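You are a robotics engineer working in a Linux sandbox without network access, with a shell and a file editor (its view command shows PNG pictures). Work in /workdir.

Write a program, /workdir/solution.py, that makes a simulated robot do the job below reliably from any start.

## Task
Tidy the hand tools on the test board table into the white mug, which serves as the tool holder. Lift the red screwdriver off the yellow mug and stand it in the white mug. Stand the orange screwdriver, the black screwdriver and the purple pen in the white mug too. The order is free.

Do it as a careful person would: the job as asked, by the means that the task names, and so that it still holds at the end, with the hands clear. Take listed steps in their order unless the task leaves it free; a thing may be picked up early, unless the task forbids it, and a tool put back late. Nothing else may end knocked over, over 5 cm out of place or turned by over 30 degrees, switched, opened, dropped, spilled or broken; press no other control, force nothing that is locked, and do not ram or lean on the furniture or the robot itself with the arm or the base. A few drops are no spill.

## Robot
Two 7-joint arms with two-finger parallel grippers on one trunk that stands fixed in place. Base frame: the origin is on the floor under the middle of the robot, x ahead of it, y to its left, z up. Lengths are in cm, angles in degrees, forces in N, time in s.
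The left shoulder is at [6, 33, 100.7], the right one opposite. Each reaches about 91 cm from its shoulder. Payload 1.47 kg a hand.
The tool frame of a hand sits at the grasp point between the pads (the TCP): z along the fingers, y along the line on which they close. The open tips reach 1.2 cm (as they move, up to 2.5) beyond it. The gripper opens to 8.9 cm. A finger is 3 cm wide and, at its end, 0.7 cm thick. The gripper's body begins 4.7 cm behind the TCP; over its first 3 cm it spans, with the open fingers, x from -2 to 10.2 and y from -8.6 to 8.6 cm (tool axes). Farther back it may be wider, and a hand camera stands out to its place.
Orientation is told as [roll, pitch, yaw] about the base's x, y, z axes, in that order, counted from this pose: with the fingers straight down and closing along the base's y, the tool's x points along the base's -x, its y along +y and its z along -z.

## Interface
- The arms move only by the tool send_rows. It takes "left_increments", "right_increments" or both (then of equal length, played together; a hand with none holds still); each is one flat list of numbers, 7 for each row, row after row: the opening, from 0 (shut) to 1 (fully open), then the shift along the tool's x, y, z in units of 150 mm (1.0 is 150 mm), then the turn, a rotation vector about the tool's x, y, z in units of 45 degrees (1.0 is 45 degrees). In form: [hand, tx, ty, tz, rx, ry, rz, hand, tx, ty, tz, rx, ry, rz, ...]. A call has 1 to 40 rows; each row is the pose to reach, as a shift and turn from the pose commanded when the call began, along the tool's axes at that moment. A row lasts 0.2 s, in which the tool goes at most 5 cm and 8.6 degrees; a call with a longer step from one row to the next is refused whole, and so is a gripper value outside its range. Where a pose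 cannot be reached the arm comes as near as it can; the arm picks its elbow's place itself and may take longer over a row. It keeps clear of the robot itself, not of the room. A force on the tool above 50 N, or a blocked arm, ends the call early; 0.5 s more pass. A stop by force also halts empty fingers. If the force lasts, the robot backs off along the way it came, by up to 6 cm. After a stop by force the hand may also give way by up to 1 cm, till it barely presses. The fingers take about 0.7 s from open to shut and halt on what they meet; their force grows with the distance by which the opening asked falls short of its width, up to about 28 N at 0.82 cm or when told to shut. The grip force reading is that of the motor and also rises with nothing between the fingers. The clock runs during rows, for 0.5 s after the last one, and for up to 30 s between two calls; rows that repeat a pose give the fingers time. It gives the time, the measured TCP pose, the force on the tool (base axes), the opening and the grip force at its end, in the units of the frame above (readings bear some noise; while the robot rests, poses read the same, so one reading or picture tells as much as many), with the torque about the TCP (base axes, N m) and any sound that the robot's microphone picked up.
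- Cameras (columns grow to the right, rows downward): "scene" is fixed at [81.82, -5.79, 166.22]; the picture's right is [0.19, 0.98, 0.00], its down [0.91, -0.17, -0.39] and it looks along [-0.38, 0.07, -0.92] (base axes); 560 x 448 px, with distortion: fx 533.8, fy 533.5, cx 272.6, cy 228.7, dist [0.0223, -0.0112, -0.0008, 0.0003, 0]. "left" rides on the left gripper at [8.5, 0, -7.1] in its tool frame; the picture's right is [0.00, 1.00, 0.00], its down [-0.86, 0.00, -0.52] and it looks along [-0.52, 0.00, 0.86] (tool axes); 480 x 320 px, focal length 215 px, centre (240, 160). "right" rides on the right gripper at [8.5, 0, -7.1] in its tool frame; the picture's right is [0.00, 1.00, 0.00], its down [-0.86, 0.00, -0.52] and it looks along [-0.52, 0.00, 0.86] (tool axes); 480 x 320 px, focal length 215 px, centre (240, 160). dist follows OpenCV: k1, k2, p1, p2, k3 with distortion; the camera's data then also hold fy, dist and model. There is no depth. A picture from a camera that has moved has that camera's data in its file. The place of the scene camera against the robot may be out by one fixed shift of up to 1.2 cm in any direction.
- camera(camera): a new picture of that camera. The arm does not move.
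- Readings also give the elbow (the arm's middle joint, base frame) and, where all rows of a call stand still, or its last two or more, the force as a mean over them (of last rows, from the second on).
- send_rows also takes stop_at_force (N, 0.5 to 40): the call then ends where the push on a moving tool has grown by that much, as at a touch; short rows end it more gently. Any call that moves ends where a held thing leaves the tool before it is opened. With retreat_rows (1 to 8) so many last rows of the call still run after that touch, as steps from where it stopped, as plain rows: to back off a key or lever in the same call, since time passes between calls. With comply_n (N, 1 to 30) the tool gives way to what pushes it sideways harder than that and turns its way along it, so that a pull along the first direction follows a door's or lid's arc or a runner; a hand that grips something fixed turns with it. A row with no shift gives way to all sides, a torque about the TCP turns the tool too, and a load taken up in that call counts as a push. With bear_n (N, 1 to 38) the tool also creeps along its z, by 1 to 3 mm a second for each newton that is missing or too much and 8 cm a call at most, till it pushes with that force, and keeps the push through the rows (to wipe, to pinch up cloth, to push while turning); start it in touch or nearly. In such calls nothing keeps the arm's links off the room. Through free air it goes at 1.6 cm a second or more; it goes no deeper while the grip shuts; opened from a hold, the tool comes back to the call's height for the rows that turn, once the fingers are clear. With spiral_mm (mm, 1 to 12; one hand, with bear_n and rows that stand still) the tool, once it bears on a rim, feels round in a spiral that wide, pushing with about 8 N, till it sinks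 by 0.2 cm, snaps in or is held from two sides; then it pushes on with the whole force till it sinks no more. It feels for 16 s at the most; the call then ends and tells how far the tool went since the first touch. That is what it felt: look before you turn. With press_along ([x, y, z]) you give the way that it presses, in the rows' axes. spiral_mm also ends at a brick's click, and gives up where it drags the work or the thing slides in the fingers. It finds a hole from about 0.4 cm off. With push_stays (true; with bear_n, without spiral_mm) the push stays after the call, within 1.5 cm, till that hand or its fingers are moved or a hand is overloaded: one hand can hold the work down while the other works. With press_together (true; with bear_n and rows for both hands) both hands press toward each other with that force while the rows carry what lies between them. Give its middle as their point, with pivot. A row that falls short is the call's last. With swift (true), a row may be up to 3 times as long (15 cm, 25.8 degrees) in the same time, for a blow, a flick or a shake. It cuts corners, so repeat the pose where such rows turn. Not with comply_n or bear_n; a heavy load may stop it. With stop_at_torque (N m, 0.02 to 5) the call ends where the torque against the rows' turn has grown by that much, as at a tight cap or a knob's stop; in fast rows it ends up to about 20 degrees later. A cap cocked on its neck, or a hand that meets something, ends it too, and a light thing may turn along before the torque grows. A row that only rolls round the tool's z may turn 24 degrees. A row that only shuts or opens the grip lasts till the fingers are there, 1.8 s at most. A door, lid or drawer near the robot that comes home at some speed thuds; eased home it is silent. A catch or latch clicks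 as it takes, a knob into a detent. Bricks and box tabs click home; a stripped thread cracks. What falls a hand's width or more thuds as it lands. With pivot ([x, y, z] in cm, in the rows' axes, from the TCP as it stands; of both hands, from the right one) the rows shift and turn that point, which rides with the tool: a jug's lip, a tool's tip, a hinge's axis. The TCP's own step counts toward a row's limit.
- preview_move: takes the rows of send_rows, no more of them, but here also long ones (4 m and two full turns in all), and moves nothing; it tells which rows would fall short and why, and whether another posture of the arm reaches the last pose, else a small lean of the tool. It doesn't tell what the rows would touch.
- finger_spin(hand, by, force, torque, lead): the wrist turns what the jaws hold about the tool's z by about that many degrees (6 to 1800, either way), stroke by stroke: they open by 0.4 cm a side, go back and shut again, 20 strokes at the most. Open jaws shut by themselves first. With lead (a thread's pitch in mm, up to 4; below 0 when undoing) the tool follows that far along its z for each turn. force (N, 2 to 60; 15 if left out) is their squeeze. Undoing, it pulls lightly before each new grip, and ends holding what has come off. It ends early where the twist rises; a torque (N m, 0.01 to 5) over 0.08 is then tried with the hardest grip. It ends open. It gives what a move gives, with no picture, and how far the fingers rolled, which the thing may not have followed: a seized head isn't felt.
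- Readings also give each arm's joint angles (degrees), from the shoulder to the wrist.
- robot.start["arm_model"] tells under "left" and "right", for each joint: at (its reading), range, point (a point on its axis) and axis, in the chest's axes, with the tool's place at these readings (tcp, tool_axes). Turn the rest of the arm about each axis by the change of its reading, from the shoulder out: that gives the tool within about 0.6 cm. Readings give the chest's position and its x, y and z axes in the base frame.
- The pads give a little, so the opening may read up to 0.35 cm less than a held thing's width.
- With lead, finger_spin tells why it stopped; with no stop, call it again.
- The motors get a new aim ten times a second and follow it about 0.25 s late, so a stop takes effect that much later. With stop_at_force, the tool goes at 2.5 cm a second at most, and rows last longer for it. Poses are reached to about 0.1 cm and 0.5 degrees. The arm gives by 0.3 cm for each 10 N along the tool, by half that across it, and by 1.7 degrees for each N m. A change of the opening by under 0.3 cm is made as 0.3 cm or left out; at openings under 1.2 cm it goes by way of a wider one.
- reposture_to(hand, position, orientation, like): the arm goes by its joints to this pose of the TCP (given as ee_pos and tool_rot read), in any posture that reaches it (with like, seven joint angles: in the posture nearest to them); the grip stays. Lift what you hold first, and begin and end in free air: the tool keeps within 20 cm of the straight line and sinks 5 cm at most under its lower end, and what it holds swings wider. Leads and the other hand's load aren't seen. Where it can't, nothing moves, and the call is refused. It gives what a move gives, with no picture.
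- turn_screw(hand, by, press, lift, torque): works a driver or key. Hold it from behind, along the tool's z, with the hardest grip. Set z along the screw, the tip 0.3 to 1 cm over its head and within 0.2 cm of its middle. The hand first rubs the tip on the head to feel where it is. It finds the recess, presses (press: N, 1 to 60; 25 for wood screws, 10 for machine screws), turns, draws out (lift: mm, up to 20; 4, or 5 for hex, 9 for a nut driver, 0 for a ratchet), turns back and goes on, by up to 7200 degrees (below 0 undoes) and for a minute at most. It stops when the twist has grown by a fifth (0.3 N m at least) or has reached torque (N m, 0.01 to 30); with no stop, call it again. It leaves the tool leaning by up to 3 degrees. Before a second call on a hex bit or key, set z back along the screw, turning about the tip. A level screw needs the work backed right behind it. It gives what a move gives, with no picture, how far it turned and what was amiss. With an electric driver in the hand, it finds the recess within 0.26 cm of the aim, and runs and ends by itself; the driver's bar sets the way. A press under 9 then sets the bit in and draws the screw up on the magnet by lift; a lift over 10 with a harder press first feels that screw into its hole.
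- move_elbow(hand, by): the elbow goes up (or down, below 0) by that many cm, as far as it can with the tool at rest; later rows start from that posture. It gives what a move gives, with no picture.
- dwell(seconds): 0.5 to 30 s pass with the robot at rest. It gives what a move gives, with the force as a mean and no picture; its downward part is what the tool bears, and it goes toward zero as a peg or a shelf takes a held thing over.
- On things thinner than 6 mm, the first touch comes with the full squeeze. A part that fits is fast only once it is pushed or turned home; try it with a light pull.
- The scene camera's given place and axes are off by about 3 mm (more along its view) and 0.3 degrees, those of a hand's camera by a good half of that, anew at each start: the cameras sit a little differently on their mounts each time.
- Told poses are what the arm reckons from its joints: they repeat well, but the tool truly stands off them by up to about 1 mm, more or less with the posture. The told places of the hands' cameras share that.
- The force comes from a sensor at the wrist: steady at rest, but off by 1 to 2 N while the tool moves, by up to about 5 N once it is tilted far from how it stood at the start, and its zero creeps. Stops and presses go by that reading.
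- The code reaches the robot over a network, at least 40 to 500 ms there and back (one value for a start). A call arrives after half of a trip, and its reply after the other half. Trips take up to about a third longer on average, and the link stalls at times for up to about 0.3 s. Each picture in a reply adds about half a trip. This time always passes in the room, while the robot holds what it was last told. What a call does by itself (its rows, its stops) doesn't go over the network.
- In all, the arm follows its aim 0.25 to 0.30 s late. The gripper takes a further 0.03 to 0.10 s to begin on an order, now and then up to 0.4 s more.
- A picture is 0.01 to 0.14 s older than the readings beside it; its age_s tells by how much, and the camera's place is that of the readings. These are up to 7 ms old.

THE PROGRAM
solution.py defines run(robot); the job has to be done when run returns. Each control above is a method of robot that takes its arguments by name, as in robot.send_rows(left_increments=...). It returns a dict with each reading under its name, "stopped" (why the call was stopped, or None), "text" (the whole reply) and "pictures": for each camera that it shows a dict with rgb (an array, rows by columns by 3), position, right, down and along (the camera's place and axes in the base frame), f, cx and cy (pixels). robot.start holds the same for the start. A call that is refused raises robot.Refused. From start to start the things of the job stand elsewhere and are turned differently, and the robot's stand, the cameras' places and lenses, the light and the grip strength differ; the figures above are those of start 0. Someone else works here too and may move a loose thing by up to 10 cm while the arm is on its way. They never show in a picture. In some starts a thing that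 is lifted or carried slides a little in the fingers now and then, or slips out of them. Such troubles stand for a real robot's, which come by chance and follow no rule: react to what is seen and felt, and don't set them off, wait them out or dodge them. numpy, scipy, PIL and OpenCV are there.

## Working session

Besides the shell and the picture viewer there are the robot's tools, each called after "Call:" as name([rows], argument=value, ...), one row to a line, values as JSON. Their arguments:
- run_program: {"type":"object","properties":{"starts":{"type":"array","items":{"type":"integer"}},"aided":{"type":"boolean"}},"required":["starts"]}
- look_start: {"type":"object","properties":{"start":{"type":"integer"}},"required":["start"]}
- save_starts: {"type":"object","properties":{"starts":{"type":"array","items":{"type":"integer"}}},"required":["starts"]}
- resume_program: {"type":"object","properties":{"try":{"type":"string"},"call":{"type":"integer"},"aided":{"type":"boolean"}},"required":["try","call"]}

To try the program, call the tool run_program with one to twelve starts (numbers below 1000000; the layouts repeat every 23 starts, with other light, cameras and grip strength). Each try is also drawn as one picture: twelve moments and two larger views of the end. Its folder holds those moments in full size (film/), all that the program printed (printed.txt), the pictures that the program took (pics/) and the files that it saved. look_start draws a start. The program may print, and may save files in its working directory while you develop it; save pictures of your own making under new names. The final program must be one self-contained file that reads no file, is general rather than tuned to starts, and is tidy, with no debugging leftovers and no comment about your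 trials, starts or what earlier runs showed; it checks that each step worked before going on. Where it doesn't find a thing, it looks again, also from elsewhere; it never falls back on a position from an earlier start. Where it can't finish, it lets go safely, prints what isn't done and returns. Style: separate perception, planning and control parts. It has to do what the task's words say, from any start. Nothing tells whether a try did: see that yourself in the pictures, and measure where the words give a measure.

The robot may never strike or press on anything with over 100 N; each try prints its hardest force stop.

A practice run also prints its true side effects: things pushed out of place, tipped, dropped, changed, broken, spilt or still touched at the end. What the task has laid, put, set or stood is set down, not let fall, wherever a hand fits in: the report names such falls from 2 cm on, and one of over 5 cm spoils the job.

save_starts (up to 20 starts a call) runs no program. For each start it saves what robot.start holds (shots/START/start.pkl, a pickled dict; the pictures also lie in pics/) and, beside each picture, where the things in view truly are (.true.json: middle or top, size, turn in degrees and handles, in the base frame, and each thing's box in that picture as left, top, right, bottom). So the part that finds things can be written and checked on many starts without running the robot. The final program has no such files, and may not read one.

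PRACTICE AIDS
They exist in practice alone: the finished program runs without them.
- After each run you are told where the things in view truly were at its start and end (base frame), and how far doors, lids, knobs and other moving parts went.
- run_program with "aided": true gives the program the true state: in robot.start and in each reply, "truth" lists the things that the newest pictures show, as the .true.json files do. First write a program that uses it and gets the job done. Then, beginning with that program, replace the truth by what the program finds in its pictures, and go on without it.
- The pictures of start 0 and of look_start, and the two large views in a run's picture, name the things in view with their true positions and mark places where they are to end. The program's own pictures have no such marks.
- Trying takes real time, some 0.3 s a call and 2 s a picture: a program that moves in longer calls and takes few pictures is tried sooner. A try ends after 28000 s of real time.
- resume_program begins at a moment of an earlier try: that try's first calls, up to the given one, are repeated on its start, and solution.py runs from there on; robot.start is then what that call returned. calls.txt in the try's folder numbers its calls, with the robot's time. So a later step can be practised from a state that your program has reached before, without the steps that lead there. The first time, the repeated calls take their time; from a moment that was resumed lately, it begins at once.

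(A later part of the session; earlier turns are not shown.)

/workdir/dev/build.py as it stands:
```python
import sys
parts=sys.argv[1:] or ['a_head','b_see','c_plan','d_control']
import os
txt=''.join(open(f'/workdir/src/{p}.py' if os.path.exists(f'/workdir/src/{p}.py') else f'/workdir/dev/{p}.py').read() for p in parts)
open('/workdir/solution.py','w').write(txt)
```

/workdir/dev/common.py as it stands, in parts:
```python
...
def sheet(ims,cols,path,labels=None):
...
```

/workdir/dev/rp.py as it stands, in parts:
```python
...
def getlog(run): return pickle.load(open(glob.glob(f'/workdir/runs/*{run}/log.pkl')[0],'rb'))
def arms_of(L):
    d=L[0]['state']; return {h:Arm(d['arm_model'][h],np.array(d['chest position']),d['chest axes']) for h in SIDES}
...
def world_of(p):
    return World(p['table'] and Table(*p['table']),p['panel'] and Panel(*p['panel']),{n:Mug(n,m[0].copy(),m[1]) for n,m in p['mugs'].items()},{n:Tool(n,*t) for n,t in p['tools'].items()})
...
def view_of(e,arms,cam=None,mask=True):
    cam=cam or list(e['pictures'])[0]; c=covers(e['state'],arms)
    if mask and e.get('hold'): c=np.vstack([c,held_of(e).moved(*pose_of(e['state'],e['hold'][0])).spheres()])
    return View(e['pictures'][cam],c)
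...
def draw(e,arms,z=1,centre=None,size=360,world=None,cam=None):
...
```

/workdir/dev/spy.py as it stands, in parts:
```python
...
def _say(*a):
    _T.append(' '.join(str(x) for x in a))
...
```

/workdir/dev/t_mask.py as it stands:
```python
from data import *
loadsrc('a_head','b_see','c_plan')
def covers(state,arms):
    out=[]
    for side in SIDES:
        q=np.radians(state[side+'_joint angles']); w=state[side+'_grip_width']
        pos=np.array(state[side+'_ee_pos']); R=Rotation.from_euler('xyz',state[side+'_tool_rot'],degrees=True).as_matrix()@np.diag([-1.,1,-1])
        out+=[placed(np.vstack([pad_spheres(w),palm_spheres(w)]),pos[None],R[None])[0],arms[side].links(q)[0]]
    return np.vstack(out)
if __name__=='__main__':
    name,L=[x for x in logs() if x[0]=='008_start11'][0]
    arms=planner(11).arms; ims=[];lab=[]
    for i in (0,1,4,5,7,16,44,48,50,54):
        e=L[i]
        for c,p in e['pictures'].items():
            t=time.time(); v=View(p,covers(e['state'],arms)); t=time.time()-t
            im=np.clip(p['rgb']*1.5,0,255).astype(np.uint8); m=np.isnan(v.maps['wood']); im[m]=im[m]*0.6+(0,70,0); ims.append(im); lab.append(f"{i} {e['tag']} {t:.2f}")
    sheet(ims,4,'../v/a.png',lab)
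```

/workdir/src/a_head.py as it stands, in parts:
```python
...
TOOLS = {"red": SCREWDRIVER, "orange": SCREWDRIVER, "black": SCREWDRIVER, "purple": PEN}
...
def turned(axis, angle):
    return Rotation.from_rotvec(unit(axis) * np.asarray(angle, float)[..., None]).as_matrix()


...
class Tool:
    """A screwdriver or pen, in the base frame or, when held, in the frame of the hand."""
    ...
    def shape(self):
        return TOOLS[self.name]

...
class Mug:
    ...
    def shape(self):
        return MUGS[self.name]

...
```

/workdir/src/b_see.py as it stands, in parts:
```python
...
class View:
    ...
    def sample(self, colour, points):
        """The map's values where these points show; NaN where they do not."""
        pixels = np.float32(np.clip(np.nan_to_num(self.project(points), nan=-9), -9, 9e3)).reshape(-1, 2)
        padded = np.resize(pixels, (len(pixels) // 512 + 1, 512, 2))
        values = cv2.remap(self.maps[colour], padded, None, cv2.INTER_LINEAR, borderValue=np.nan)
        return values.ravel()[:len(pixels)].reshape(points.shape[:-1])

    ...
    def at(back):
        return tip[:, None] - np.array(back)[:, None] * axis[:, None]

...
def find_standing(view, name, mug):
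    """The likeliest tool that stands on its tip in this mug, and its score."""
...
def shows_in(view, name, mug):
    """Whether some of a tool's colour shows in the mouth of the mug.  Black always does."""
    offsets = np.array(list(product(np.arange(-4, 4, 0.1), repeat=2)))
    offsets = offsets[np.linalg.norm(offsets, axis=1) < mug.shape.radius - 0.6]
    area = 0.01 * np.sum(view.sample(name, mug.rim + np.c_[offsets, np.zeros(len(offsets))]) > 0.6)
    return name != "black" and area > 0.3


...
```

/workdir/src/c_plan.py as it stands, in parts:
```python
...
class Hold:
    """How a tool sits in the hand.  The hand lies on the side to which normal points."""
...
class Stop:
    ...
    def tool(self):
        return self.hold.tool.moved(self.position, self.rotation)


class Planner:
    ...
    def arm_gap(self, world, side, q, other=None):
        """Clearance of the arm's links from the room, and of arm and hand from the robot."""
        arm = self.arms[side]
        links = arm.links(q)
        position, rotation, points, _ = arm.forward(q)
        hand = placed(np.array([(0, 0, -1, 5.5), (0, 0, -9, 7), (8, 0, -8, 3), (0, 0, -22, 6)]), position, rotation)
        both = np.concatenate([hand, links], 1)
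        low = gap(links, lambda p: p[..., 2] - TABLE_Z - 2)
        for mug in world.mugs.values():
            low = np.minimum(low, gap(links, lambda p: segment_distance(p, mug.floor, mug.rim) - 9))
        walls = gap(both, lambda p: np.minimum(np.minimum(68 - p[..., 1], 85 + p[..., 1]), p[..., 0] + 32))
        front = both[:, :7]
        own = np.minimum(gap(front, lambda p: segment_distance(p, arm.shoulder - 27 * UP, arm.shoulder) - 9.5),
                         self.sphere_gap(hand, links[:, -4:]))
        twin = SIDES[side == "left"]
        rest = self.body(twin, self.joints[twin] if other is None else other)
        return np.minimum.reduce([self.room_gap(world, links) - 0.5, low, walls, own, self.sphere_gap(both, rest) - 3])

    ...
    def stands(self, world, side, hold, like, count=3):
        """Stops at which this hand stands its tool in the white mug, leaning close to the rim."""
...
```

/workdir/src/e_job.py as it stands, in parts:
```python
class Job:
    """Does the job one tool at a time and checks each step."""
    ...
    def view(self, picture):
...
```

Call:
run_program(starts=[1004,3100,4567,7001,12345,33333,77777,217,218,219])

```text
start 1004: the program ran to its end; ended at 262 s after 136 calls; force stops 0; side effects: none; picture: runs/015_start1004/film.png
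truly, at the start (base frame, cm): terminal screwdriver middle [57.3, 6.1, 82.7], turned 0.0 degrees; mug middle [81.0, 5.7, 78.5], turned -100.0 degrees; terminal screwdriver middle [69.2, -0.7, 73.9], turned 83.0 degrees; terminal screwdriver middle [44.5, -8.9, 73.9], turned 86.0 degrees; pen middle [57.5, -19.2, 73.4], turned 168.0 degrees; door entry panel middle [66.7, 21.2, 86.6], turned -88.0 degrees; mug middle [57.2, 8.0, 77.6], turned 90.0 degrees
truly, at the end (base frame, cm): terminal screwdriver middle [83.1, 8.9, 80.9], turned -141.0 degrees; mug middle [81.0, 5.7, 78.5], turned -100.0 degrees; terminal screwdriver middle [81.9, 7.6, 80.0], turned 146.0 degrees; terminal screwdriver middle [79.8, 8.2, 80.2], turned -101.0 degrees; pen middle [80.8, 6.9, 79.9], turned -76.0 degrees; door entry panel middle [66.7, 21.2, 86.6], turned -88.0 degrees
truly, parts that move: system test board three key slides from 0 (shut) to 2 (open) mm: -0 at the start, -0 to -0 on the way, -0 at the end; system test board six key slides from 0 (shut) to 2 (open) mm: -0 at the start, -0 to -0 on the way, -0 at the end; system test board two key slides from 0 (shut) to 2 (open) mm: -0 at the start, -0 to -0 on the way, -0 at the end; system test board five key slides from 0 (shut) to 2 (open) mm: -0 at the start, -0 to -0 on the way, -0 at the end; system test board nine key slides from 0 (shut) to 2 (open) mm: -0 at the start, -0 to -0 on the way, -0 at the end; system test board eight key slides from 0 (shut) to 2 (open) mm: -0 at the start, -0 to -0 on the way, -0 at the end; system test board one key slides from 0 (shut) to 2 (open) mm: -0 at the start, -0 to -0 on the way, -0 at the end; system test board four key slides from 0 (shut) to 2 (open) mm: -0 at the start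, -0 to -0 on the way, -0 at the end
left over [] calls 136 real 479 flags 0

start 3100: the program ran to its end; ended at 289 s after 137 calls; force stops 0; side effects: none; picture: runs/015_start3100/film.png
truly, at the start (base frame, cm): terminal screwdriver middle [51.7, 10.8, 82.7], turned 45.0 degrees; mug middle [73.0, 10.3, 78.5], turned -165.0 degrees; terminal screwdriver middle [59.0, 3.2, 73.9], turned 45.0 degrees; terminal screwdriver middle [62.6, -1.8, 73.9], turned 45.0 degrees; pen middle [67.2, -4.9, 73.4], turned 45.0 degrees; door entry panel middle [47.6, 28.0, 86.6], turned -43.0 degrees; mug middle [50.2, 12.0, 77.6], turned 135.0 degrees
truly, at the end (base frame, cm): terminal screwdriver middle [74.8, 10.3, 80.0], turned 118.0 degrees; mug middle [73.0, 10.3, 78.5], turned -165.0 degrees; terminal screwdriver middle [75.4, 11.8, 80.4], turned -117.0 degrees; terminal screwdriver middle [73.7, 12.2, 80.6], turned -90.0 degrees; pen middle [73.6, 9.8, 79.6], turned 112.0 degrees; door entry panel middle [47.6, 28.0, 86.6], turned -43.0 degrees; antistatic bag middle [57.9, 46.0, 73.8]
truly, parts that move: system test board hash key slides from 0 (shut) to 2 (open) mm: -0 at the start, -0 to -0 on the way, -0 at the end; system test board three key slides from 0 (shut) to 2 (open) mm: -0 at the start, -0 to -0 on the way, -0 at the end; system test board six key slides from 0 (shut) to 2 (open) mm: -0 at the start, -0 to -0 on the way, -0 at the end; system test board two key slides from 0 (shut) to 2 (open) mm: -0 at the start, -0 to -0 on the way, -0 at the end; system test board nine key slides from 0 (shut) to 2 (open) mm: -0 at the start, -0 to -0 on the way, -0 at the end; system test board five key slides from 0 (shut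) to 2 (open) mm: -0 at the start, -0 to -0 on the way, -0 at the end; system test board eight key slides from 0 (shut) to 2 (open) mm: -0 at the start, -0 to -0 on the way, -0 at the end; system test board zero key slides from 0 (shut) to 2 (open) mm: -0 at the start, -0 to -0 on the way, -0 at the end
left over [] calls 137 real 517 flags 0

start 4567: the program ran to its end; ended at 286 s after 142 calls; force stops 0; side effects: none; picture: runs/015_start4567/film.png
truly, at the start (base frame, cm): terminal screwdriver middle [49.7, 5.6, 82.7], turned 45.0 degrees; mug middle [72.2, 19.4, 78.5], turned 75.0 degrees; terminal screwdriver middle [57.1, -2.0, 73.9], turned 45.0 degrees; terminal screwdriver middle [60.7, -6.9, 73.9], turned 45.0 degrees; pen middle [69.6, -14.7, 73.4], turned 135.0 degrees; door entry panel middle [45.7, 22.9, 86.6], turned -43.0 degrees; mug middle [48.3, 6.8, 77.6], turned 135.0 degrees; antistatic bag middle [61.5, 35.4, 73.8]; system test board one key middle [78.4, 35.9, 92.2], slid to -0.0 (shut 0.0, open 0.2); system test board four key middle [78.0, 35.5, 88.8], slid to -0.0 (shut 0.0, open 0.2); system test board two key middle [81.3, 32.9, 92.2], slid to -0.0 (shut 0.0, open 0.2); system test board seven key middle [77.7, 35.2, 85.5], slid to -0.0 (shut 0.0, open 0.2)
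truly, at the end (base frame, cm): terminal screwdriver middle [70.4, 16.7, 80.1], turned 108.0 degrees; mug middle [71.9, 19.1, 78.5], turned 66.0 degrees; terminal screwdriver middle [72.1, 17.9, 80.1], turned -84.0 degrees; terminal screwdriver middle [69.1, 18.6, 80.5], turned -112.0 degrees; pen middle [70.4, 18.2, 79.6], turned 30.0 degrees; door entry panel middle [45.7, 22.9, 86.6], turned -43.0 degrees
truly, parts that move: system test board one key slides from 0 (shut) to 2 (open) mm: -0 at the start, -0 to -0 on the way, -0 at the end; system test board four key slides from 0 (shut) to 2 (open) mm: -0 at the start, -0 to -0 on the way, -0 at the end; system test board two key slides from 0 (shut) to 2 (open) mm: -0 at the start, -0 to -0 on the way, -0 at the end; system test board seven key slides from 0 (shut) to 2 (open) mm: -0 at the start, -0 to -0 on the way, -0 at the end; system test board three key slides from 0 (shut) to 2 (open) mm: -0 at the start, -0 to -0 on the way, -0 at the end; system test board five key slides from 0 (shut) to 2 (open) mm: -0 at the start, -0 to -0 on the way, -0 at the end; system test board six key slides from 0 (shut) to 2 (open) mm: -0 at the start, -0 to -0 on the way, -0 at the end; system test board eight key slides from 0 (shut) to 2 (open) mm: -0 at the start, -0 to -0 on the way, -0 at the end
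left over [] calls 142 real 516 flags 0

start 7001: the program ran to its end; ended at 376 s after 191 calls; force stops 0; side effects: none; picture: runs/015_start7001/film.png
truly, at the start (base frame, cm): terminal screwdriver middle [46.0, 16.4, 82.7], turned 45.0 degrees; mug middle [67.4, 15.9, 78.5], turned -165.0 degrees; terminal screwdriver middle [57.8, 23.0, 73.9], turned -144.0 degrees; terminal screwdriver middle [52.8, 6.1, 73.9], turned -137.0 degrees; pen middle [67.7, -3.3, 73.4], turned -136.0 degrees; door entry panel middle [41.9, 33.7, 86.6], turned -43.0 degrees; mug middle [44.6, 17.7, 77.6], turned 135.0 degrees
truly, at the end (base frame, cm): terminal screwdriver middle [68.8, 14.1, 80.9], turned 80.0 degrees; mug middle [67.4, 15.9, 78.5], turned -165.0 degrees; terminal screwdriver middle [69.3, 15.7, 80.0], turned 159.0 degrees; terminal screwdriver middle [68.6, 18.6, 80.9], turned -83.0 degrees; pen middle [68.4, 16.7, 79.5], turned 41.0 degrees; door entry panel middle [41.9, 33.7, 86.6], turned -43.0 degrees; mug middle [44.6, 17.7, 77.6], turned 135.0 degrees; antistatic bag middle [57.9, 46.0, 73.8]
truly, parts that move: system test board three key slides from 0 (shut) to 2 (open) mm: -0 at the start, -0 to -0 on the way, -0 at the end; system test board six key slides from 0 (shut) to 2 (open) mm: -0 at the start, -0 to -0 on the way, -0 at the end; system test board two key slides from 0 (shut) to 2 (open) mm: -0 at the start, -0 to -0 on the way, -0 at the end; system test board nine key slides from 0 (shut) to 2 (open) mm: -0 at the start, -0 to -0 on the way, -0 at the end; system test board five key slides from 0 (shut) to 2 (open) mm: -0 at the start, -0 to -0 on the way, -0 at the end; system test board eight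 key slides from 0 (shut) to 2 (open) mm: -0 at the start, -0 to -0 on the way, -0 at the end; system test board hash key slides from 0 (shut) to 2 (open) mm: -0 at the start, -0 to -0 on the way, -0 at the end; system test board four key slides from 0 (shut) to 2 (open) mm: -0 at the start, -0 to -0 on the way, -0 at the end
left over [] calls 191 real 663 flags 0

start 12345: the program ran to its end; ended at 298 s after 138 calls; force stops 0; side effects: none; picture: runs/015_start12345/film.png
truly, at the start (base frame, cm): terminal screwdriver middle [49.1, 7.5, 82.7], turned 0.0 degrees; mug middle [70.2, 4.3, 78.5], turned 53.0 degrees; terminal screwdriver middle [53.4, -3.2, 73.9], turned 17.0 degrees; terminal screwdriver middle [48.0, -9.1, 73.9], turned 0.0 degrees; pen middle [46.0, -13.0, 73.4], turned -1.0 degrees; door entry panel middle [58.5, 22.6, 86.6], turned -88.0 degrees; mug middle [49.0, 9.4, 77.6], turned 90.0 degrees
truly, at the end (base frame, cm): terminal screwdriver middle [69.0, 3.2, 80.0], turned -100.0 degrees; mug middle [70.2, 4.3, 78.5], turned 53.0 degrees; terminal screwdriver middle [70.6, 2.6, 80.2], turned -127.0 degrees; terminal screwdriver middle [68.3, 0.7, 80.8], turned 101.0 degrees; pen middle [68.0, 5.3, 80.4], turned -106.0 degrees; door entry panel middle [58.5, 22.6, 86.6], turned -88.0 degrees; antistatic bag middle [46.6, -54.9, 73.6]
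truly, parts that move: system test board six key slides from 0 (shut) to 2 (open) mm: -0 at the start, -0 to -0 on the way, -0 at the end; system test board nine key slides from 0 (shut) to 2 (open) mm: -0 at the start, -0 to -0 on the way, -0 at the end; system test board five key slides from 0 (shut) to 2 (open) mm: -0 at the start, -0 to -0 on the way, -0 at the end; system test board hash key slides from 0 (shut) to 2 (open) mm: -0 at the start, -0 to -0 on the way, -0 at the end; system test board four key slides from 0 (shut) to 2 (open) mm: -0 at the start, -0 to -0 on the way, -0 at the end; system test board three key slides from 0 (shut) to 2 (open) mm: -0 at the start, -0 to -0 on the way, -0 at the end; system test board two key slides from 0 (shut) to 2 (open) mm: -0 at the start, -0 to -0 on the way, -0 at the end; system test board eight key slides from 0 (shut) to 2 (open) mm: -0 at the start, -0 to -0 on the way, -0 at the end
left over [] calls 138 real 539 flags 0

start 33333: the program ran to its end; ended at 338 s after 153 calls; force stops 0; side effects: none; picture: runs/015_start33333/film.png
truly, at the start (base frame, cm): terminal screwdriver middle [51.7, 10.8, 82.7], turned 45.0 degrees; mug middle [73.0, 10.3, 78.5], turned -165.0 degrees; terminal screwdriver middle [59.0, 3.2, 73.9], turned 45.0 degrees; terminal screwdriver middle [62.6, -1.8, 73.9], turned 45.0 degrees; pen middle [67.2, -4.9, 73.4], turned 45.0 degrees; door entry panel middle [47.6, 28.0, 86.6], turned -43.0 degrees; mug middle [50.2, 12.0, 77.6], turned 135.0 degrees
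truly, at the end (base frame, cm): terminal screwdriver middle [75.0, 10.4, 80.0], turned 91.0 degrees; mug middle [73.0, 10.4, 78.5], turned -166.0 degrees; terminal screwdriver middle [75.3, 12.2, 80.1], turned 178.0 degrees; terminal screwdriver middle [73.6, 11.8, 80.2], turned -111.0 degrees; pen middle [73.1, 8.6, 80.5], turned 70.0 degrees; door entry panel middle [47.6, 28.0, 86.6], turned -43.0 degrees; antistatic bag middle [57.9, 46.0, 73.8]
truly, parts that move: system test board three key slides from 0 (shut) to 2 (open) mm: -0 at the start, -0 to -0 on the way, -0 at the end; system test board six key slides from 0 (shut) to 2 (open) mm: -0 at the start, -0 to -0 on the way, -0 at the end; system test board nine key slides from 0 (shut) to 2 (open) mm: -0 at the start, -0 to -0 on the way, -0 at the end; system test board two key slides from 0 (shut) to 2 (open) mm: -0 at the start, -0 to -0 on the way, -0 at the end; system test board five key slides from 0 (shut) to 2 (open) mm: -0 at the start, -0 to -0 on the way, -0 at the end; system test board hash key slides from 0 (shut) to 2 (open) mm: -0 at the start, -0 to -0 on the way, -0 at the end; system test board eight key slides from 0 (shut) to 2 (open) mm: -0 at the start, -0 to -0 on the way, -0 at the end; system test board zero key slides from 0 (shut) to 2 (open) mm: -0 at the start, -0 to -0 on the way, -0 at the end
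left over [] calls 153 real 580 flags 0

start 77777: the program ran to its end; ended at 334 s after 167 calls; force stops 0; side effects: none; picture: runs/015_start77777/film.png
truly, at the start (base frame, cm): terminal screwdriver middle [49.6, 5.7, 82.7], turned 45.0 degrees; mug middle [69.3, 29.9, 78.5], turned 82.0 degrees; terminal screwdriver middle [56.1, -4.0, 73.9], turned 45.0 degrees; terminal screwdriver middle [61.0, -4.8, 73.9], turned 42.0 degrees; pen middle [67.0, -12.6, 73.4], turned 93.0 degrees; door entry panel middle [45.5, 23.0, 86.6], turned -43.0 degrees; mug middle [48.2, 7.0, 77.6], turned 135.0 degrees
truly, at the end (base frame, cm): terminal screwdriver middle [70.4, 27.5, 80.1], turned 85.0 degrees; mug middle [70.0, 29.8, 78.5], turned 76.0 degrees; terminal screwdriver middle [68.6, 29.3, 80.2], turned -130.0 degrees; terminal screwdriver middle [70.4, 29.3, 80.3], turned -178.0 degrees; pen middle [68.6, 25.7, 80.3], turned 89.0 degrees; door entry panel middle [45.5, 23.0, 86.6], turned -43.0 degrees; antistatic bag middle [57.9, 39.0, 73.8]
truly, parts that move: system test board three key slides from 0 (shut) to 2 (open) mm: -0 at the start, -0 to -0 on the way, -0 at the end; system test board two key slides from 0 (shut) to 2 (open) mm: -0 at the start, -0 to -0 on the way, -0 at the end; system test board six key slides from 0 (shut) to 2 (open) mm: -0 at the start, -0 to -0 on the way, -0 at the end; system test board five key slides from 0 (shut) to 2 (open) mm: -0 at the start, -0 to -0 on the way, -0 at the end; system test board one key slides from 0 (shut) to 2 (open) mm: -0 at the start, -0 to -0 on the way, -0 at the end; system test board nine key slides from 0 (shut) to 2 (open) mm: -0 at the start, -0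 to -0 on the way, -0 at the end; system test board eight key slides from 0 (shut) to 2 (open) mm: -0 at the start, -0 to -0 on the way, -0 at the end; system test board four key slides from 0 (shut) to 2 (open) mm: -0 at the start, -0 to -0 on the way, -0 at the end
left over [] calls 167 real 602 flags 0

start 217: the program ran to its end; ended at 298 s after 137 calls; force stops 0; side effects: none; picture: runs/015_start217/film.png
truly, at the start (base frame, cm): terminal screwdriver middle [51.7, 3.7, 82.7], turned 45.0 degrees; mug middle [73.0, 3.2, 78.5], turned -165.0 degrees; terminal screwdriver middle [59.0, -3.9, 73.9], turned 45.0 degrees; terminal screwdriver middle [62.6, -8.8, 73.9], turned 45.0 degrees; pen middle [67.2, -12.0, 73.4], turned 45.0 degrees; door entry panel middle [47.6, 20.9, 86.6], turned -43.0 degrees; mug middle [50.2, 4.9, 77.6], turned 135.0 degrees
truly, at the end (base frame, cm): terminal screwdriver middle [75.3, 4.0, 80.0], turned -108.0 degrees; mug middle [73.0, 3.2, 78.5], turned -165.0 degrees; terminal screwdriver middle [75.7, 2.2, 80.2], turned 45.0 degrees; terminal screwdriver middle [73.5, 4.3, 80.2], turned -89.0 degrees; pen middle [73.1, 2.9, 80.1], turned -77.0 degrees; door entry panel middle [47.6, 20.9, 86.6], turned -43.0 degrees; antistatic bag middle [57.9, 39.0, 73.8]
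truly, parts that move: system test board one key slides from 0 (shut) to 2 (open) mm: -0 at the start, -0 to -0 on the way, -0 at the end; system test board three key slides from 0 (shut) to 2 (open) mm: -0 at the start, -0 to -0 on the way, -0 at the end; system test board six key slides from 0 (shut) to 2 (open) mm: -0 at the start, -0 to -0 on the way, -0 at the end; system test board two key slides from 0 (shut) to 2 (open) mm: -0 at the start, -0 to -0 on the way, -0 at the end; system test board five key slides from 0 (shut) to 2 (open) mm: -0 at the start, -0 to -0 on the way, -0 at the end; system test board nine key slides from 0 (shut) to 2 (open) mm: -0 at the start, -0 to -0 on the way, -0 at the end; system test board eight key slides from 0 (shut) to 2 (open) mm: -0 at the start, -0 to -0 on the way, -0 at the end; system test board hash key slides from 0 (shut) to 2 (open) mm: -0 at the start, -0 to -0 on the way, -0 at the end
left over [] calls 137 real 536 flags 0

start 218: the program ran to its end; ended at 390 s after 178 calls; force stops 0; side effects: none; picture: runs/015_start218/film.png
truly, at the start (base frame, cm): terminal screwdriver middle [34.1, -25.0, 82.7], turned 0.0 degrees; mug middle [49.9, -33.5, 78.5], turned 176.0 degrees; terminal screwdriver middle [34.0, -35.6, 73.9], turned 0.0 degrees; terminal screwdriver middle [44.1, -42.5, 73.9], turned -169.0 degrees; pen middle [33.0, -49.6, 73.4], turned -154.0 degrees; door entry panel middle [43.9, -10.4, 86.9], turned -86.0 degrees; mug middle [34.0, -23.1, 77.6], turned 90.0 degrees; antistatic bag middle [63.5, -13.4, 73.8]; system test board one key middle [75.8, -25.0, 92.2], slid to -0.0 (shut 0.0, open 0.2); circuit board middle [48.2, -53.7, 73.6], turned 82.0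 degrees; system test board four key middle [75.3, -25.0, 88.8], slid to -0.0 (shut 0.0, open 0.2); system test board seven key middle [74.8, -25.0, 85.5], slid to -0.0 (shut 0.0, open 0.2); system test board two key middle [75.8, -29.2, 92.2], slid to -0.0 (shut 0.0, open 0.2); system test board five key middle [75.3, -29.2, 88.8], slid to -0.0 (shut 0.0, open 0.2); relay middle [61.2, -43.8, 74.7], turned 10.0 degrees; system test board star key middle [74.3, -25.0, 82.1], slid to -0.0 (shut 0.0, open 0.2)
truly, at the end (base frame, cm): terminal screwdriver middle [51.8, -33.2, 80.0], turned -106.0 degrees; mug middle [49.9, -33.5, 78.5], turned 176.0 degrees; terminal screwdriver middle [51.4, -34.9, 80.4], turned 52.0 degrees; terminal screwdriver middle [50.3, -32.9, 80.2], turned -103.0 degrees; pen middle [54.1, -32.4, 80.4], turned -124.0 degrees; mug middle [34.0, -23.1, 77.6], turned 90.0 degrees; door entry panel middle [43.9, -10.4, 86.9], turned -86.0 degrees; circuit board middle [48.2, -53.7, 73.6], turned 82.0 degrees
truly, parts that move: system test board one key slides from 0 (shut) to 2 (open) mm: -0 at the start, -0 to -0 on the way, -0 at the end; system test board four key slides from 0 (shut) to 2 (open) mm: -0 at the start, -0 to -0 on the way, -0 at the end; system test board seven key slides from 0 (shut) to 2 (open) mm: -0 at the start, -0 to -0 on the way, -0 at the end; system test board two key slides from 0 (shut) to 2 (open) mm: -0 at the start, -0 to -0 on the way, -0 at the end; system test board five key slides from 0 (shut) to 2 (open) mm: -0 at the start, -0 to -0 on the way, -0 at the end; system test board star key slides from 0 (shut) to 2 (open) mm: -0 at the start, -0 to -0 on the way, -0 at the end; system test board three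 key slides from 0 (shut) to 2 (open) mm: -0 at the start, -0 to -0 on the way, -0 at the end; system test board six key slides from 0 (shut) to 2 (open) mm: -0 at the start, -0 to -0 on the way, -0 at the end
left over [] calls 178 real 1715 flags 0

start 219: the program ran to its end; ended at 256 s after 129 calls; force stops 0; side effects: none; picture: runs/015_start219/film.png
truly, at the start (base frame, cm): terminal screwdriver middle [39.1, -33.8, 82.7], turned 0.0 degrees; mug middle [53.9, -49.3, 78.5], turned 150.0 degrees; terminal screwdriver middle [58.0, -37.6, 73.9], turned -174.0 degrees; terminal screwdriver middle [38.0, -50.4, 73.9], turned 0.0 degrees; pen middle [35.1, -56.3, 73.4], turned 22.0 degrees; door entry panel middle [48.5, -18.8, 86.6], turned -88.0 degrees; mug middle [39.0, -31.9, 77.6], turned 90.0 degrees
truly, at the end (base frame, cm): terminal screwdriver middle [56.8, -48.3, 80.9], turned -120.0 degrees; mug middle [53.9, -49.3, 78.5], turned 150.0 degrees; terminal screwdriver middle [55.6, -49.7, 80.0], turned -61.0 degrees; terminal screwdriver middle [55.3, -51.5, 80.3], turned 116.0 degrees; pen middle [54.3, -52.3, 80.3], turned 97.0 degrees; mug middle [39.0, -31.9, 77.6], turned 90.0 degrees; door entry panel middle [48.5, -18.8, 86.6], turned -88.0 degrees
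truly, parts that move: system test board two key slides from 0 (shut) to 2 (open) mm: -0 at the start, -0 to -0 on the way, -0 at the end; system test board four key slides from 0 (shut) to 2 (open) mm: -0 at the start, -0 to -0 on the way, -0 at the end; system test board one key slides from 0 (shut) to 2 (open) mm: -0 at the start, -0 to -0 on the way, -0 at the end; system test board seven key slides from 0 (shut) to 2 (open) mm: -0 at the start, -0 to -0 on the way, -0 at the end; system test board star key slides from 0 (shut) to 2 (open) mm: -0 at the start, -0 to -0 on the way, -0 at the end; system test board three key slides from 0 (shut) to 2 (open) mm: -0 at the start, -0 to -0 on the way, -0 at the end; system test board six key slides from 0 (shut) to 2 (open) mm: -0 at the start, -0 to -0 on the way, -0 at the end; system test board nine key slides from 0 (shut) to 2 (open) mm: -0 at the start, -0 to -0 on the way, -0 at the end
left over [] calls 129 real 485 flags 0
```

```bash
cd /workdir/dev; cat > sm.sh <<'P'
for d in ../runs/$1*; do echo $(basename $d) $(grep -c . $d/trace.txt) $(./tr.sh $(basename $d) | grep -oE 'FAIL|NOPLAN|RELAY|SEEK|FOLLOW|AIM|!\w+|[A-Z]+>[0-9.]+|T(free)?-?[1-9][0-9.]*' | tr '\n' ' '); done; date
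P
bash sm.sh 015
```

```text
015_start1004 53
015_start12345 53
015_start217 53
015_start218 75 RELAY RELAY
015_start219 53
015_start3100 53
015_start33333 60 BLACK>2.9 BLACK>3.0 PURPLE>99.0
015_start4567 53
015_start7001 75 RELAY RELAY
015_start77777 64 T1.3 RELAY
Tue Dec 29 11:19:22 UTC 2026
```

```bash
cd /workdir/dev; ./tr.sh 015_start33333 015_start77777 015_start4567; grep -n 'white>' ../runs/015_start77777/trace.txt ../runs/015_start4567/trace.txt | cut -c1-200;  grep -E 'black>|purple>' ../runs/015_start33333/trace.txt | cut -c1-220
```

```text
== 015_start33333
feS{boprwy}#1 
[4] red l b45 c0.9+1.4 ap{boprwy}#2 ap{bopry}#3 Tfree0.07 w1.8 st{owy}#4 inS{y}#5 T-0.22 insert se{bprwy}#7 feS{bp}#8 
[39] orange l b45 c1.1+2.0 ap{oprwy}#9 ap{bopy}#10 BLACK>2.9 T-0.09 w1.8 st{prw}#11 inS{}#12 T-0.22 insert se{boprw}#14 BLACK>3.0 feS{bpy}#15 
[71] black l b45 c1.2+3.5 ap{bpy}#16 ap{bp}#17 T-0.09 w1.8 st{oprw}#18 inS{}#19 T-0.22 insert se{boprw}#21 feS{py}#22 
[103] purple l b45 c1.9+3.2 ap{boprwy}#23 ap{p}#24 T-0.06 w0.84 st{borw}#25 inS{wy}#26 T-0.09 insert se{borwy}#27 seS{}#28 se{}#29 seS{orwy}#30 se{borwy}#31 seS{orw}#32 seS{borwy}#33 se{py}#34 PURPLE>99.0 S{borwy}#35
== 015_start77777
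feS{boprwy}#1 
[5] red l b35 c1.0+1.5 ap{bopry}#2 ap{bopry}#3 Tfree0.01 w1.8 st{wy}#4 inS{wy}#5 T-0.16 insert se{borwy}#6 feS{boprwy}#7 
[40] orange l b45 c1.3+1.6 ap{bopy}#8 ap{bopy}#9 T-0.12 w1.8 st{brwy}#10 inS{y}#11 T-0.18 insert se{borwy}#13 feS{boprwy}#14 
[72] black l b45 c1.3+4.2 ap{bpy}#15 ap{bp}#16 T-0.12 w1.8 st{orwy}#17 inS{y}#18 T1.3 insert se{borwy}#20 feS{boprwy}#21 
[105] purple r b35 c0.7+6.3 RELAY ap{p}#22 ap{p}#23 T-0.08 w0.84 T0.01 lay_down se{py}#24 feS{boprwy}#25 
[131] purple l b45 c1.1+3.2 ap{oprwy}#26 ap{p}#27 T-0.09 w0.84 st{borw}#28 inS{y}#29 T-0.16 insert se{boprw}#31 S{borwy}#32
== 015_start4567
feS{boprwy}#1 
[4] red l b35 c1.0+1.2 ap{bopry}#2 ap{bopry}#3 Tfree-0.05 w1.8 st{pw}#4 inS{y}#5 T0.1 insert se{boprw}#7 feS{boprwy}#8 
[40] orange l b45 c1.2+1.4 ap{opy}#9 ap{bopy}#10 T-0.13 w1.8 st{rw}#11 inS{y}#12 T0.05 insert se{boprwy}#14 feS{boprwy}#15 
[71] black l b45 c1.5+3.1 ap{bpy}#16 ap{bp}#17 T-0.13 w1.8 st{orw}#18 inS{y}#19 T-0.08 insert se{boprwy}#21 feS{boprwy}#22 
[104] purple r b180 c2.9+6.0 ap{py}#23 ap{p}#24 T-0.06 w0.85 st{borw}#25 inS{y}#26 T-0.09 insert se{boprw}#28 S{boprwy}#29
../runs/015_start77777/trace.txt:8:26 t53 stand | look (left) -> {wy} #4 white>0.8 [69.17 27.97]
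../runs/015_start4567/trace.txt:8:24 t49 stand | look (left) -> {pw} #4 white>0.7 [71.83 17.47]
../runs/015_start4567/trace.txt:52:138 t279 seek | look (right) -> {boprw} #28 white>0.9 [71.23 17.21]
14 t34 approach | look (left) -> {boprwy} #2 red>1.4 [57.12 16.34 81.96][ 0.7  0.7 -0.1] orange>1.4 [64.64  8.57 73.9 ][0.72 0.7  0.  ] black>1.1 [68.13  3.59 73.9 ][0.71 0.7  0.  ] purple>1.3 [72.51  0.16 73.37][0.71 0.
45 t105 approach | look (left) -> {bopy} #10 black>2.9 [67.    3.83 76.58][0.65 0.74 0.19]
70 t157 seek | look (left) -> {boprw} #14 black>3.0 [68.04  3.19 73.9 ][0.71 0.7  0.  ]
149 t330 seek | look (left) -> {py} #34 purple>99.0 [73.72  8.95 73.6 ][ 0.04  0.1  -0.99]
```

```bash
cd /workdir/dev; cat > zoom.py <<'P'
from rp import *
L=getlog(sys.argv[1]); A=arms_of(L); idx=[int(a) for a in sys.argv[2:]]
for e in L[2:]: e.setdefault('after',e['before'])
ims=[]
for i in idx:
    w=world_of(L[i]['after']); ims.append(draw(L[i],A,3,w.mugs['white'].rim,400))
sheet(ims,4,'/workdir/v/a.png',[f"{i} {L[i]['tag']}" for i in idx])
P
python zoom.py 015_start33333 27 28 29 30 31 33 34 35
```

```text
(no output)
```

View /workdir/v/a.png

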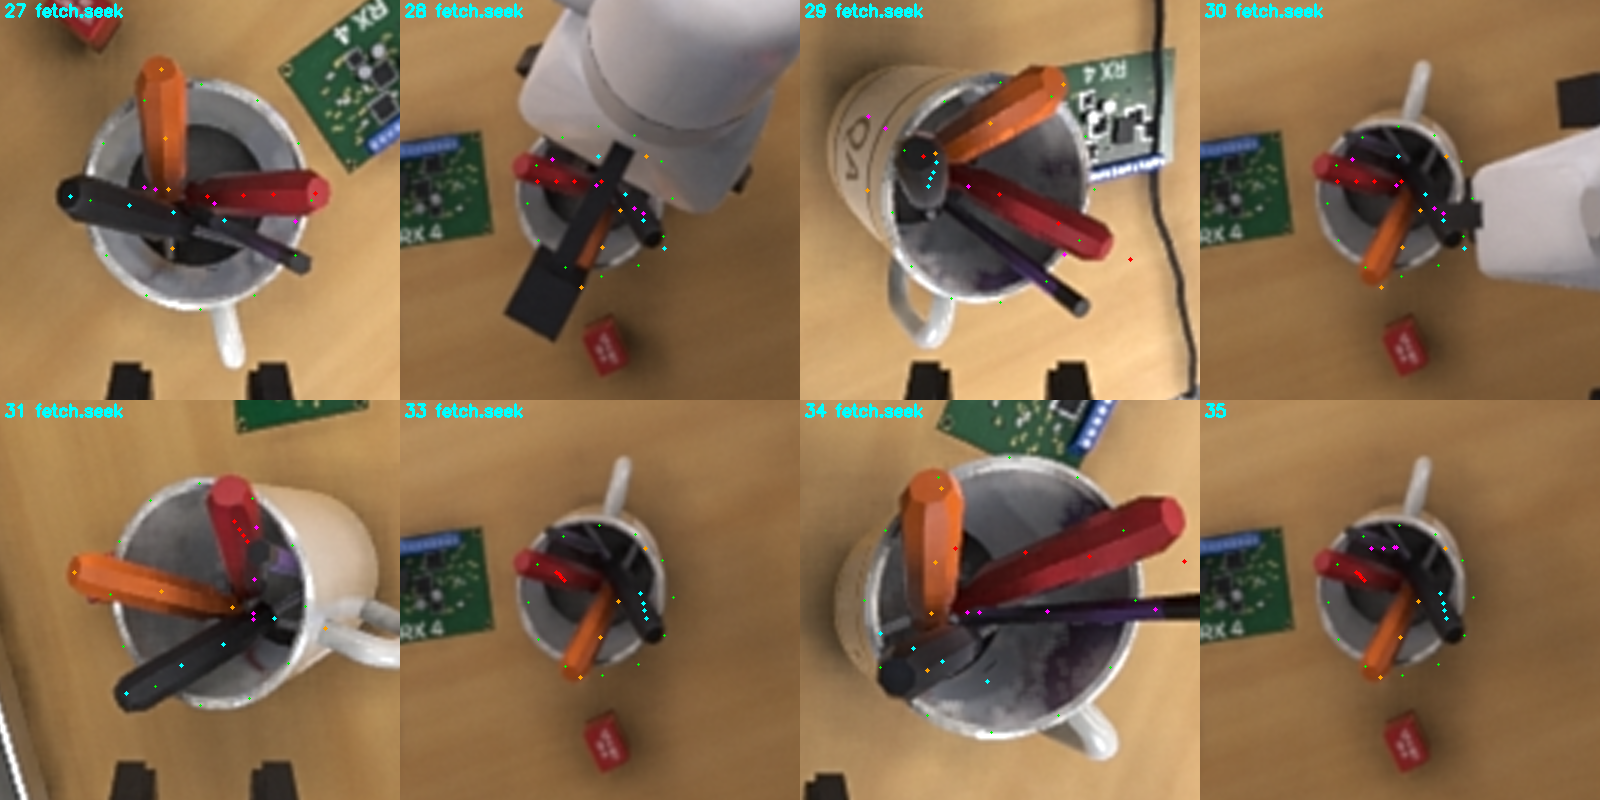

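```bash
cd /workdir/dev; cat > t_inmug.py <<'P'
from rp import *
from multiprocessing import Pool
def area(view,name,mug,thr):
    o=np.array(list(product(np.arange(-4,4,0.1),repeat=2))); o=o[np.linalg.norm(o,axis=1)<mug.shape.radius-0.6]
    s=view.sample(name,mug.rim+np.c_[o,np.zeros(len(o))]); return [0.01*np.sum(s>t) for t in thr]
def one(f):
    run=f.split('/')[-2]; L=getlog(run); A=arms_of(L); out=[]
    for i,e in enumerate(L[1:],1):
        if 'after' not in e or 'white' not in e['seen'] or 'scene' in e['pictures'] or e['tag'].split('.')[-1] not in('seek','stand'): continue
        w=world_of(e['after']); b=world_of(e['before']); v=view_of(e,A); m=w.mugs['white']
        if sum(b.stands(n) for n in TOOLS)<2: continue
        there=b.stands('purple') or w.stands('purple')
        out.append((run,i,there,find_standing(v,'purple',m)[1],*area(v,'purple',m,(.6,.4,.25))))
    return out
if __name__=='__main__':
    cv2.setNumThreads(1)
    with Pool(2) as P: R=sum(P.map(one,sorted(glob.glob('/workdir/runs/01[0345]*/log.pkl'))),[])
    for t in(True,False):
        X=np.array([r[3:] for r in R if r[2]==t]); print(t,len(X)); print(np.percentile(X,[0,5,15,50,85,95,100],axis=0).T)
    for r in R:
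        if r[2] and r[3]<.3 and (r[4]<.5): print(r[:2],np.array(r[3:]))
    for r in sorted([r for r in R if not r[2]],key=lambda r:-r[6])[:5]: print('absent',r[:2],np.array(r[3:]))
P
OMP_NUM_THREADS=1 python t_inmug.py
```

```text
True 33
[[0.13 0.23 0.31 0.61 0.73 0.75 0.77]
 [0.01 0.33 0.64 1.58 2.77 3.5  3.65]
 [0.09 0.46 0.9  2.01 3.13 3.89 4.01]
 [0.14 0.63 1.22 2.29 3.41 4.24 4.34]]
False 146
[[0.06 0.08 0.1  0.14 0.19 0.21 0.24]
 [0.   0.   0.   0.   0.   0.   0.02]
 [0.   0.   0.   0.   0.   0.   0.16]
 [0.   0.   0.   0.   0.   0.01 0.35]]
('015_start33333', 27) [0.23 0.01 0.21 0.42]
('015_start33333', 31) [0.23 0.04 0.09 0.14]
absent ('014_start211', 25) [0.21 0.02 0.16 0.35]
absent ('013_start18', 32) [0.21 0.   0.05 0.1 ]
absent ('014_start211', 21) [0.18 0.   0.01 0.05]
absent ('014_start209', 24) [0.08 0.   0.   0.04]
absent ('014_start209', 28) [0.08 0.   0.   0.04]
```

```bash
cd /workdir; sed -i 's/return name != "black" and area > 0.3/return name != "black" and area > 0.15/' src/b_see.py; sed -i 's/position, rotation, points, _ = arm.forward(q)/position, rotation, _, _ = arm.forward(q)/' src/c_plan.py; cd dev; cat > inject3.py <<'P'

# dev only: the hold is believed wrong, as after a slide in the fingers
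_done=set(); _rng=np.random.default_rng()
_pick=Job.pick
def _pick2(self,grasp):
    r=_pick(self,grasp); name=grasp.tool.name
    if r and name not in _done:
        _done.add(name); t=self.hold.tool; back=self.hold.back
        a=np.radians(_rng.uniform(8,18))*_rng.choice([-1,1]); s=_rng.uniform(-1.6,.8)
        ax=turned(np.array([0,1.,0]),a)@t.axis
        self.hold=Hold(Tool(name,t.at(back)+(back+s)*ax,ax)); _say('   !INJECT slide',name,np.degrees(a).round(),round(s,2))
    return r
Job.pick=_pick2
P
python build.py a_head b_see c_plan d_hands e_job spy inject3
```

```text
(no output)
```

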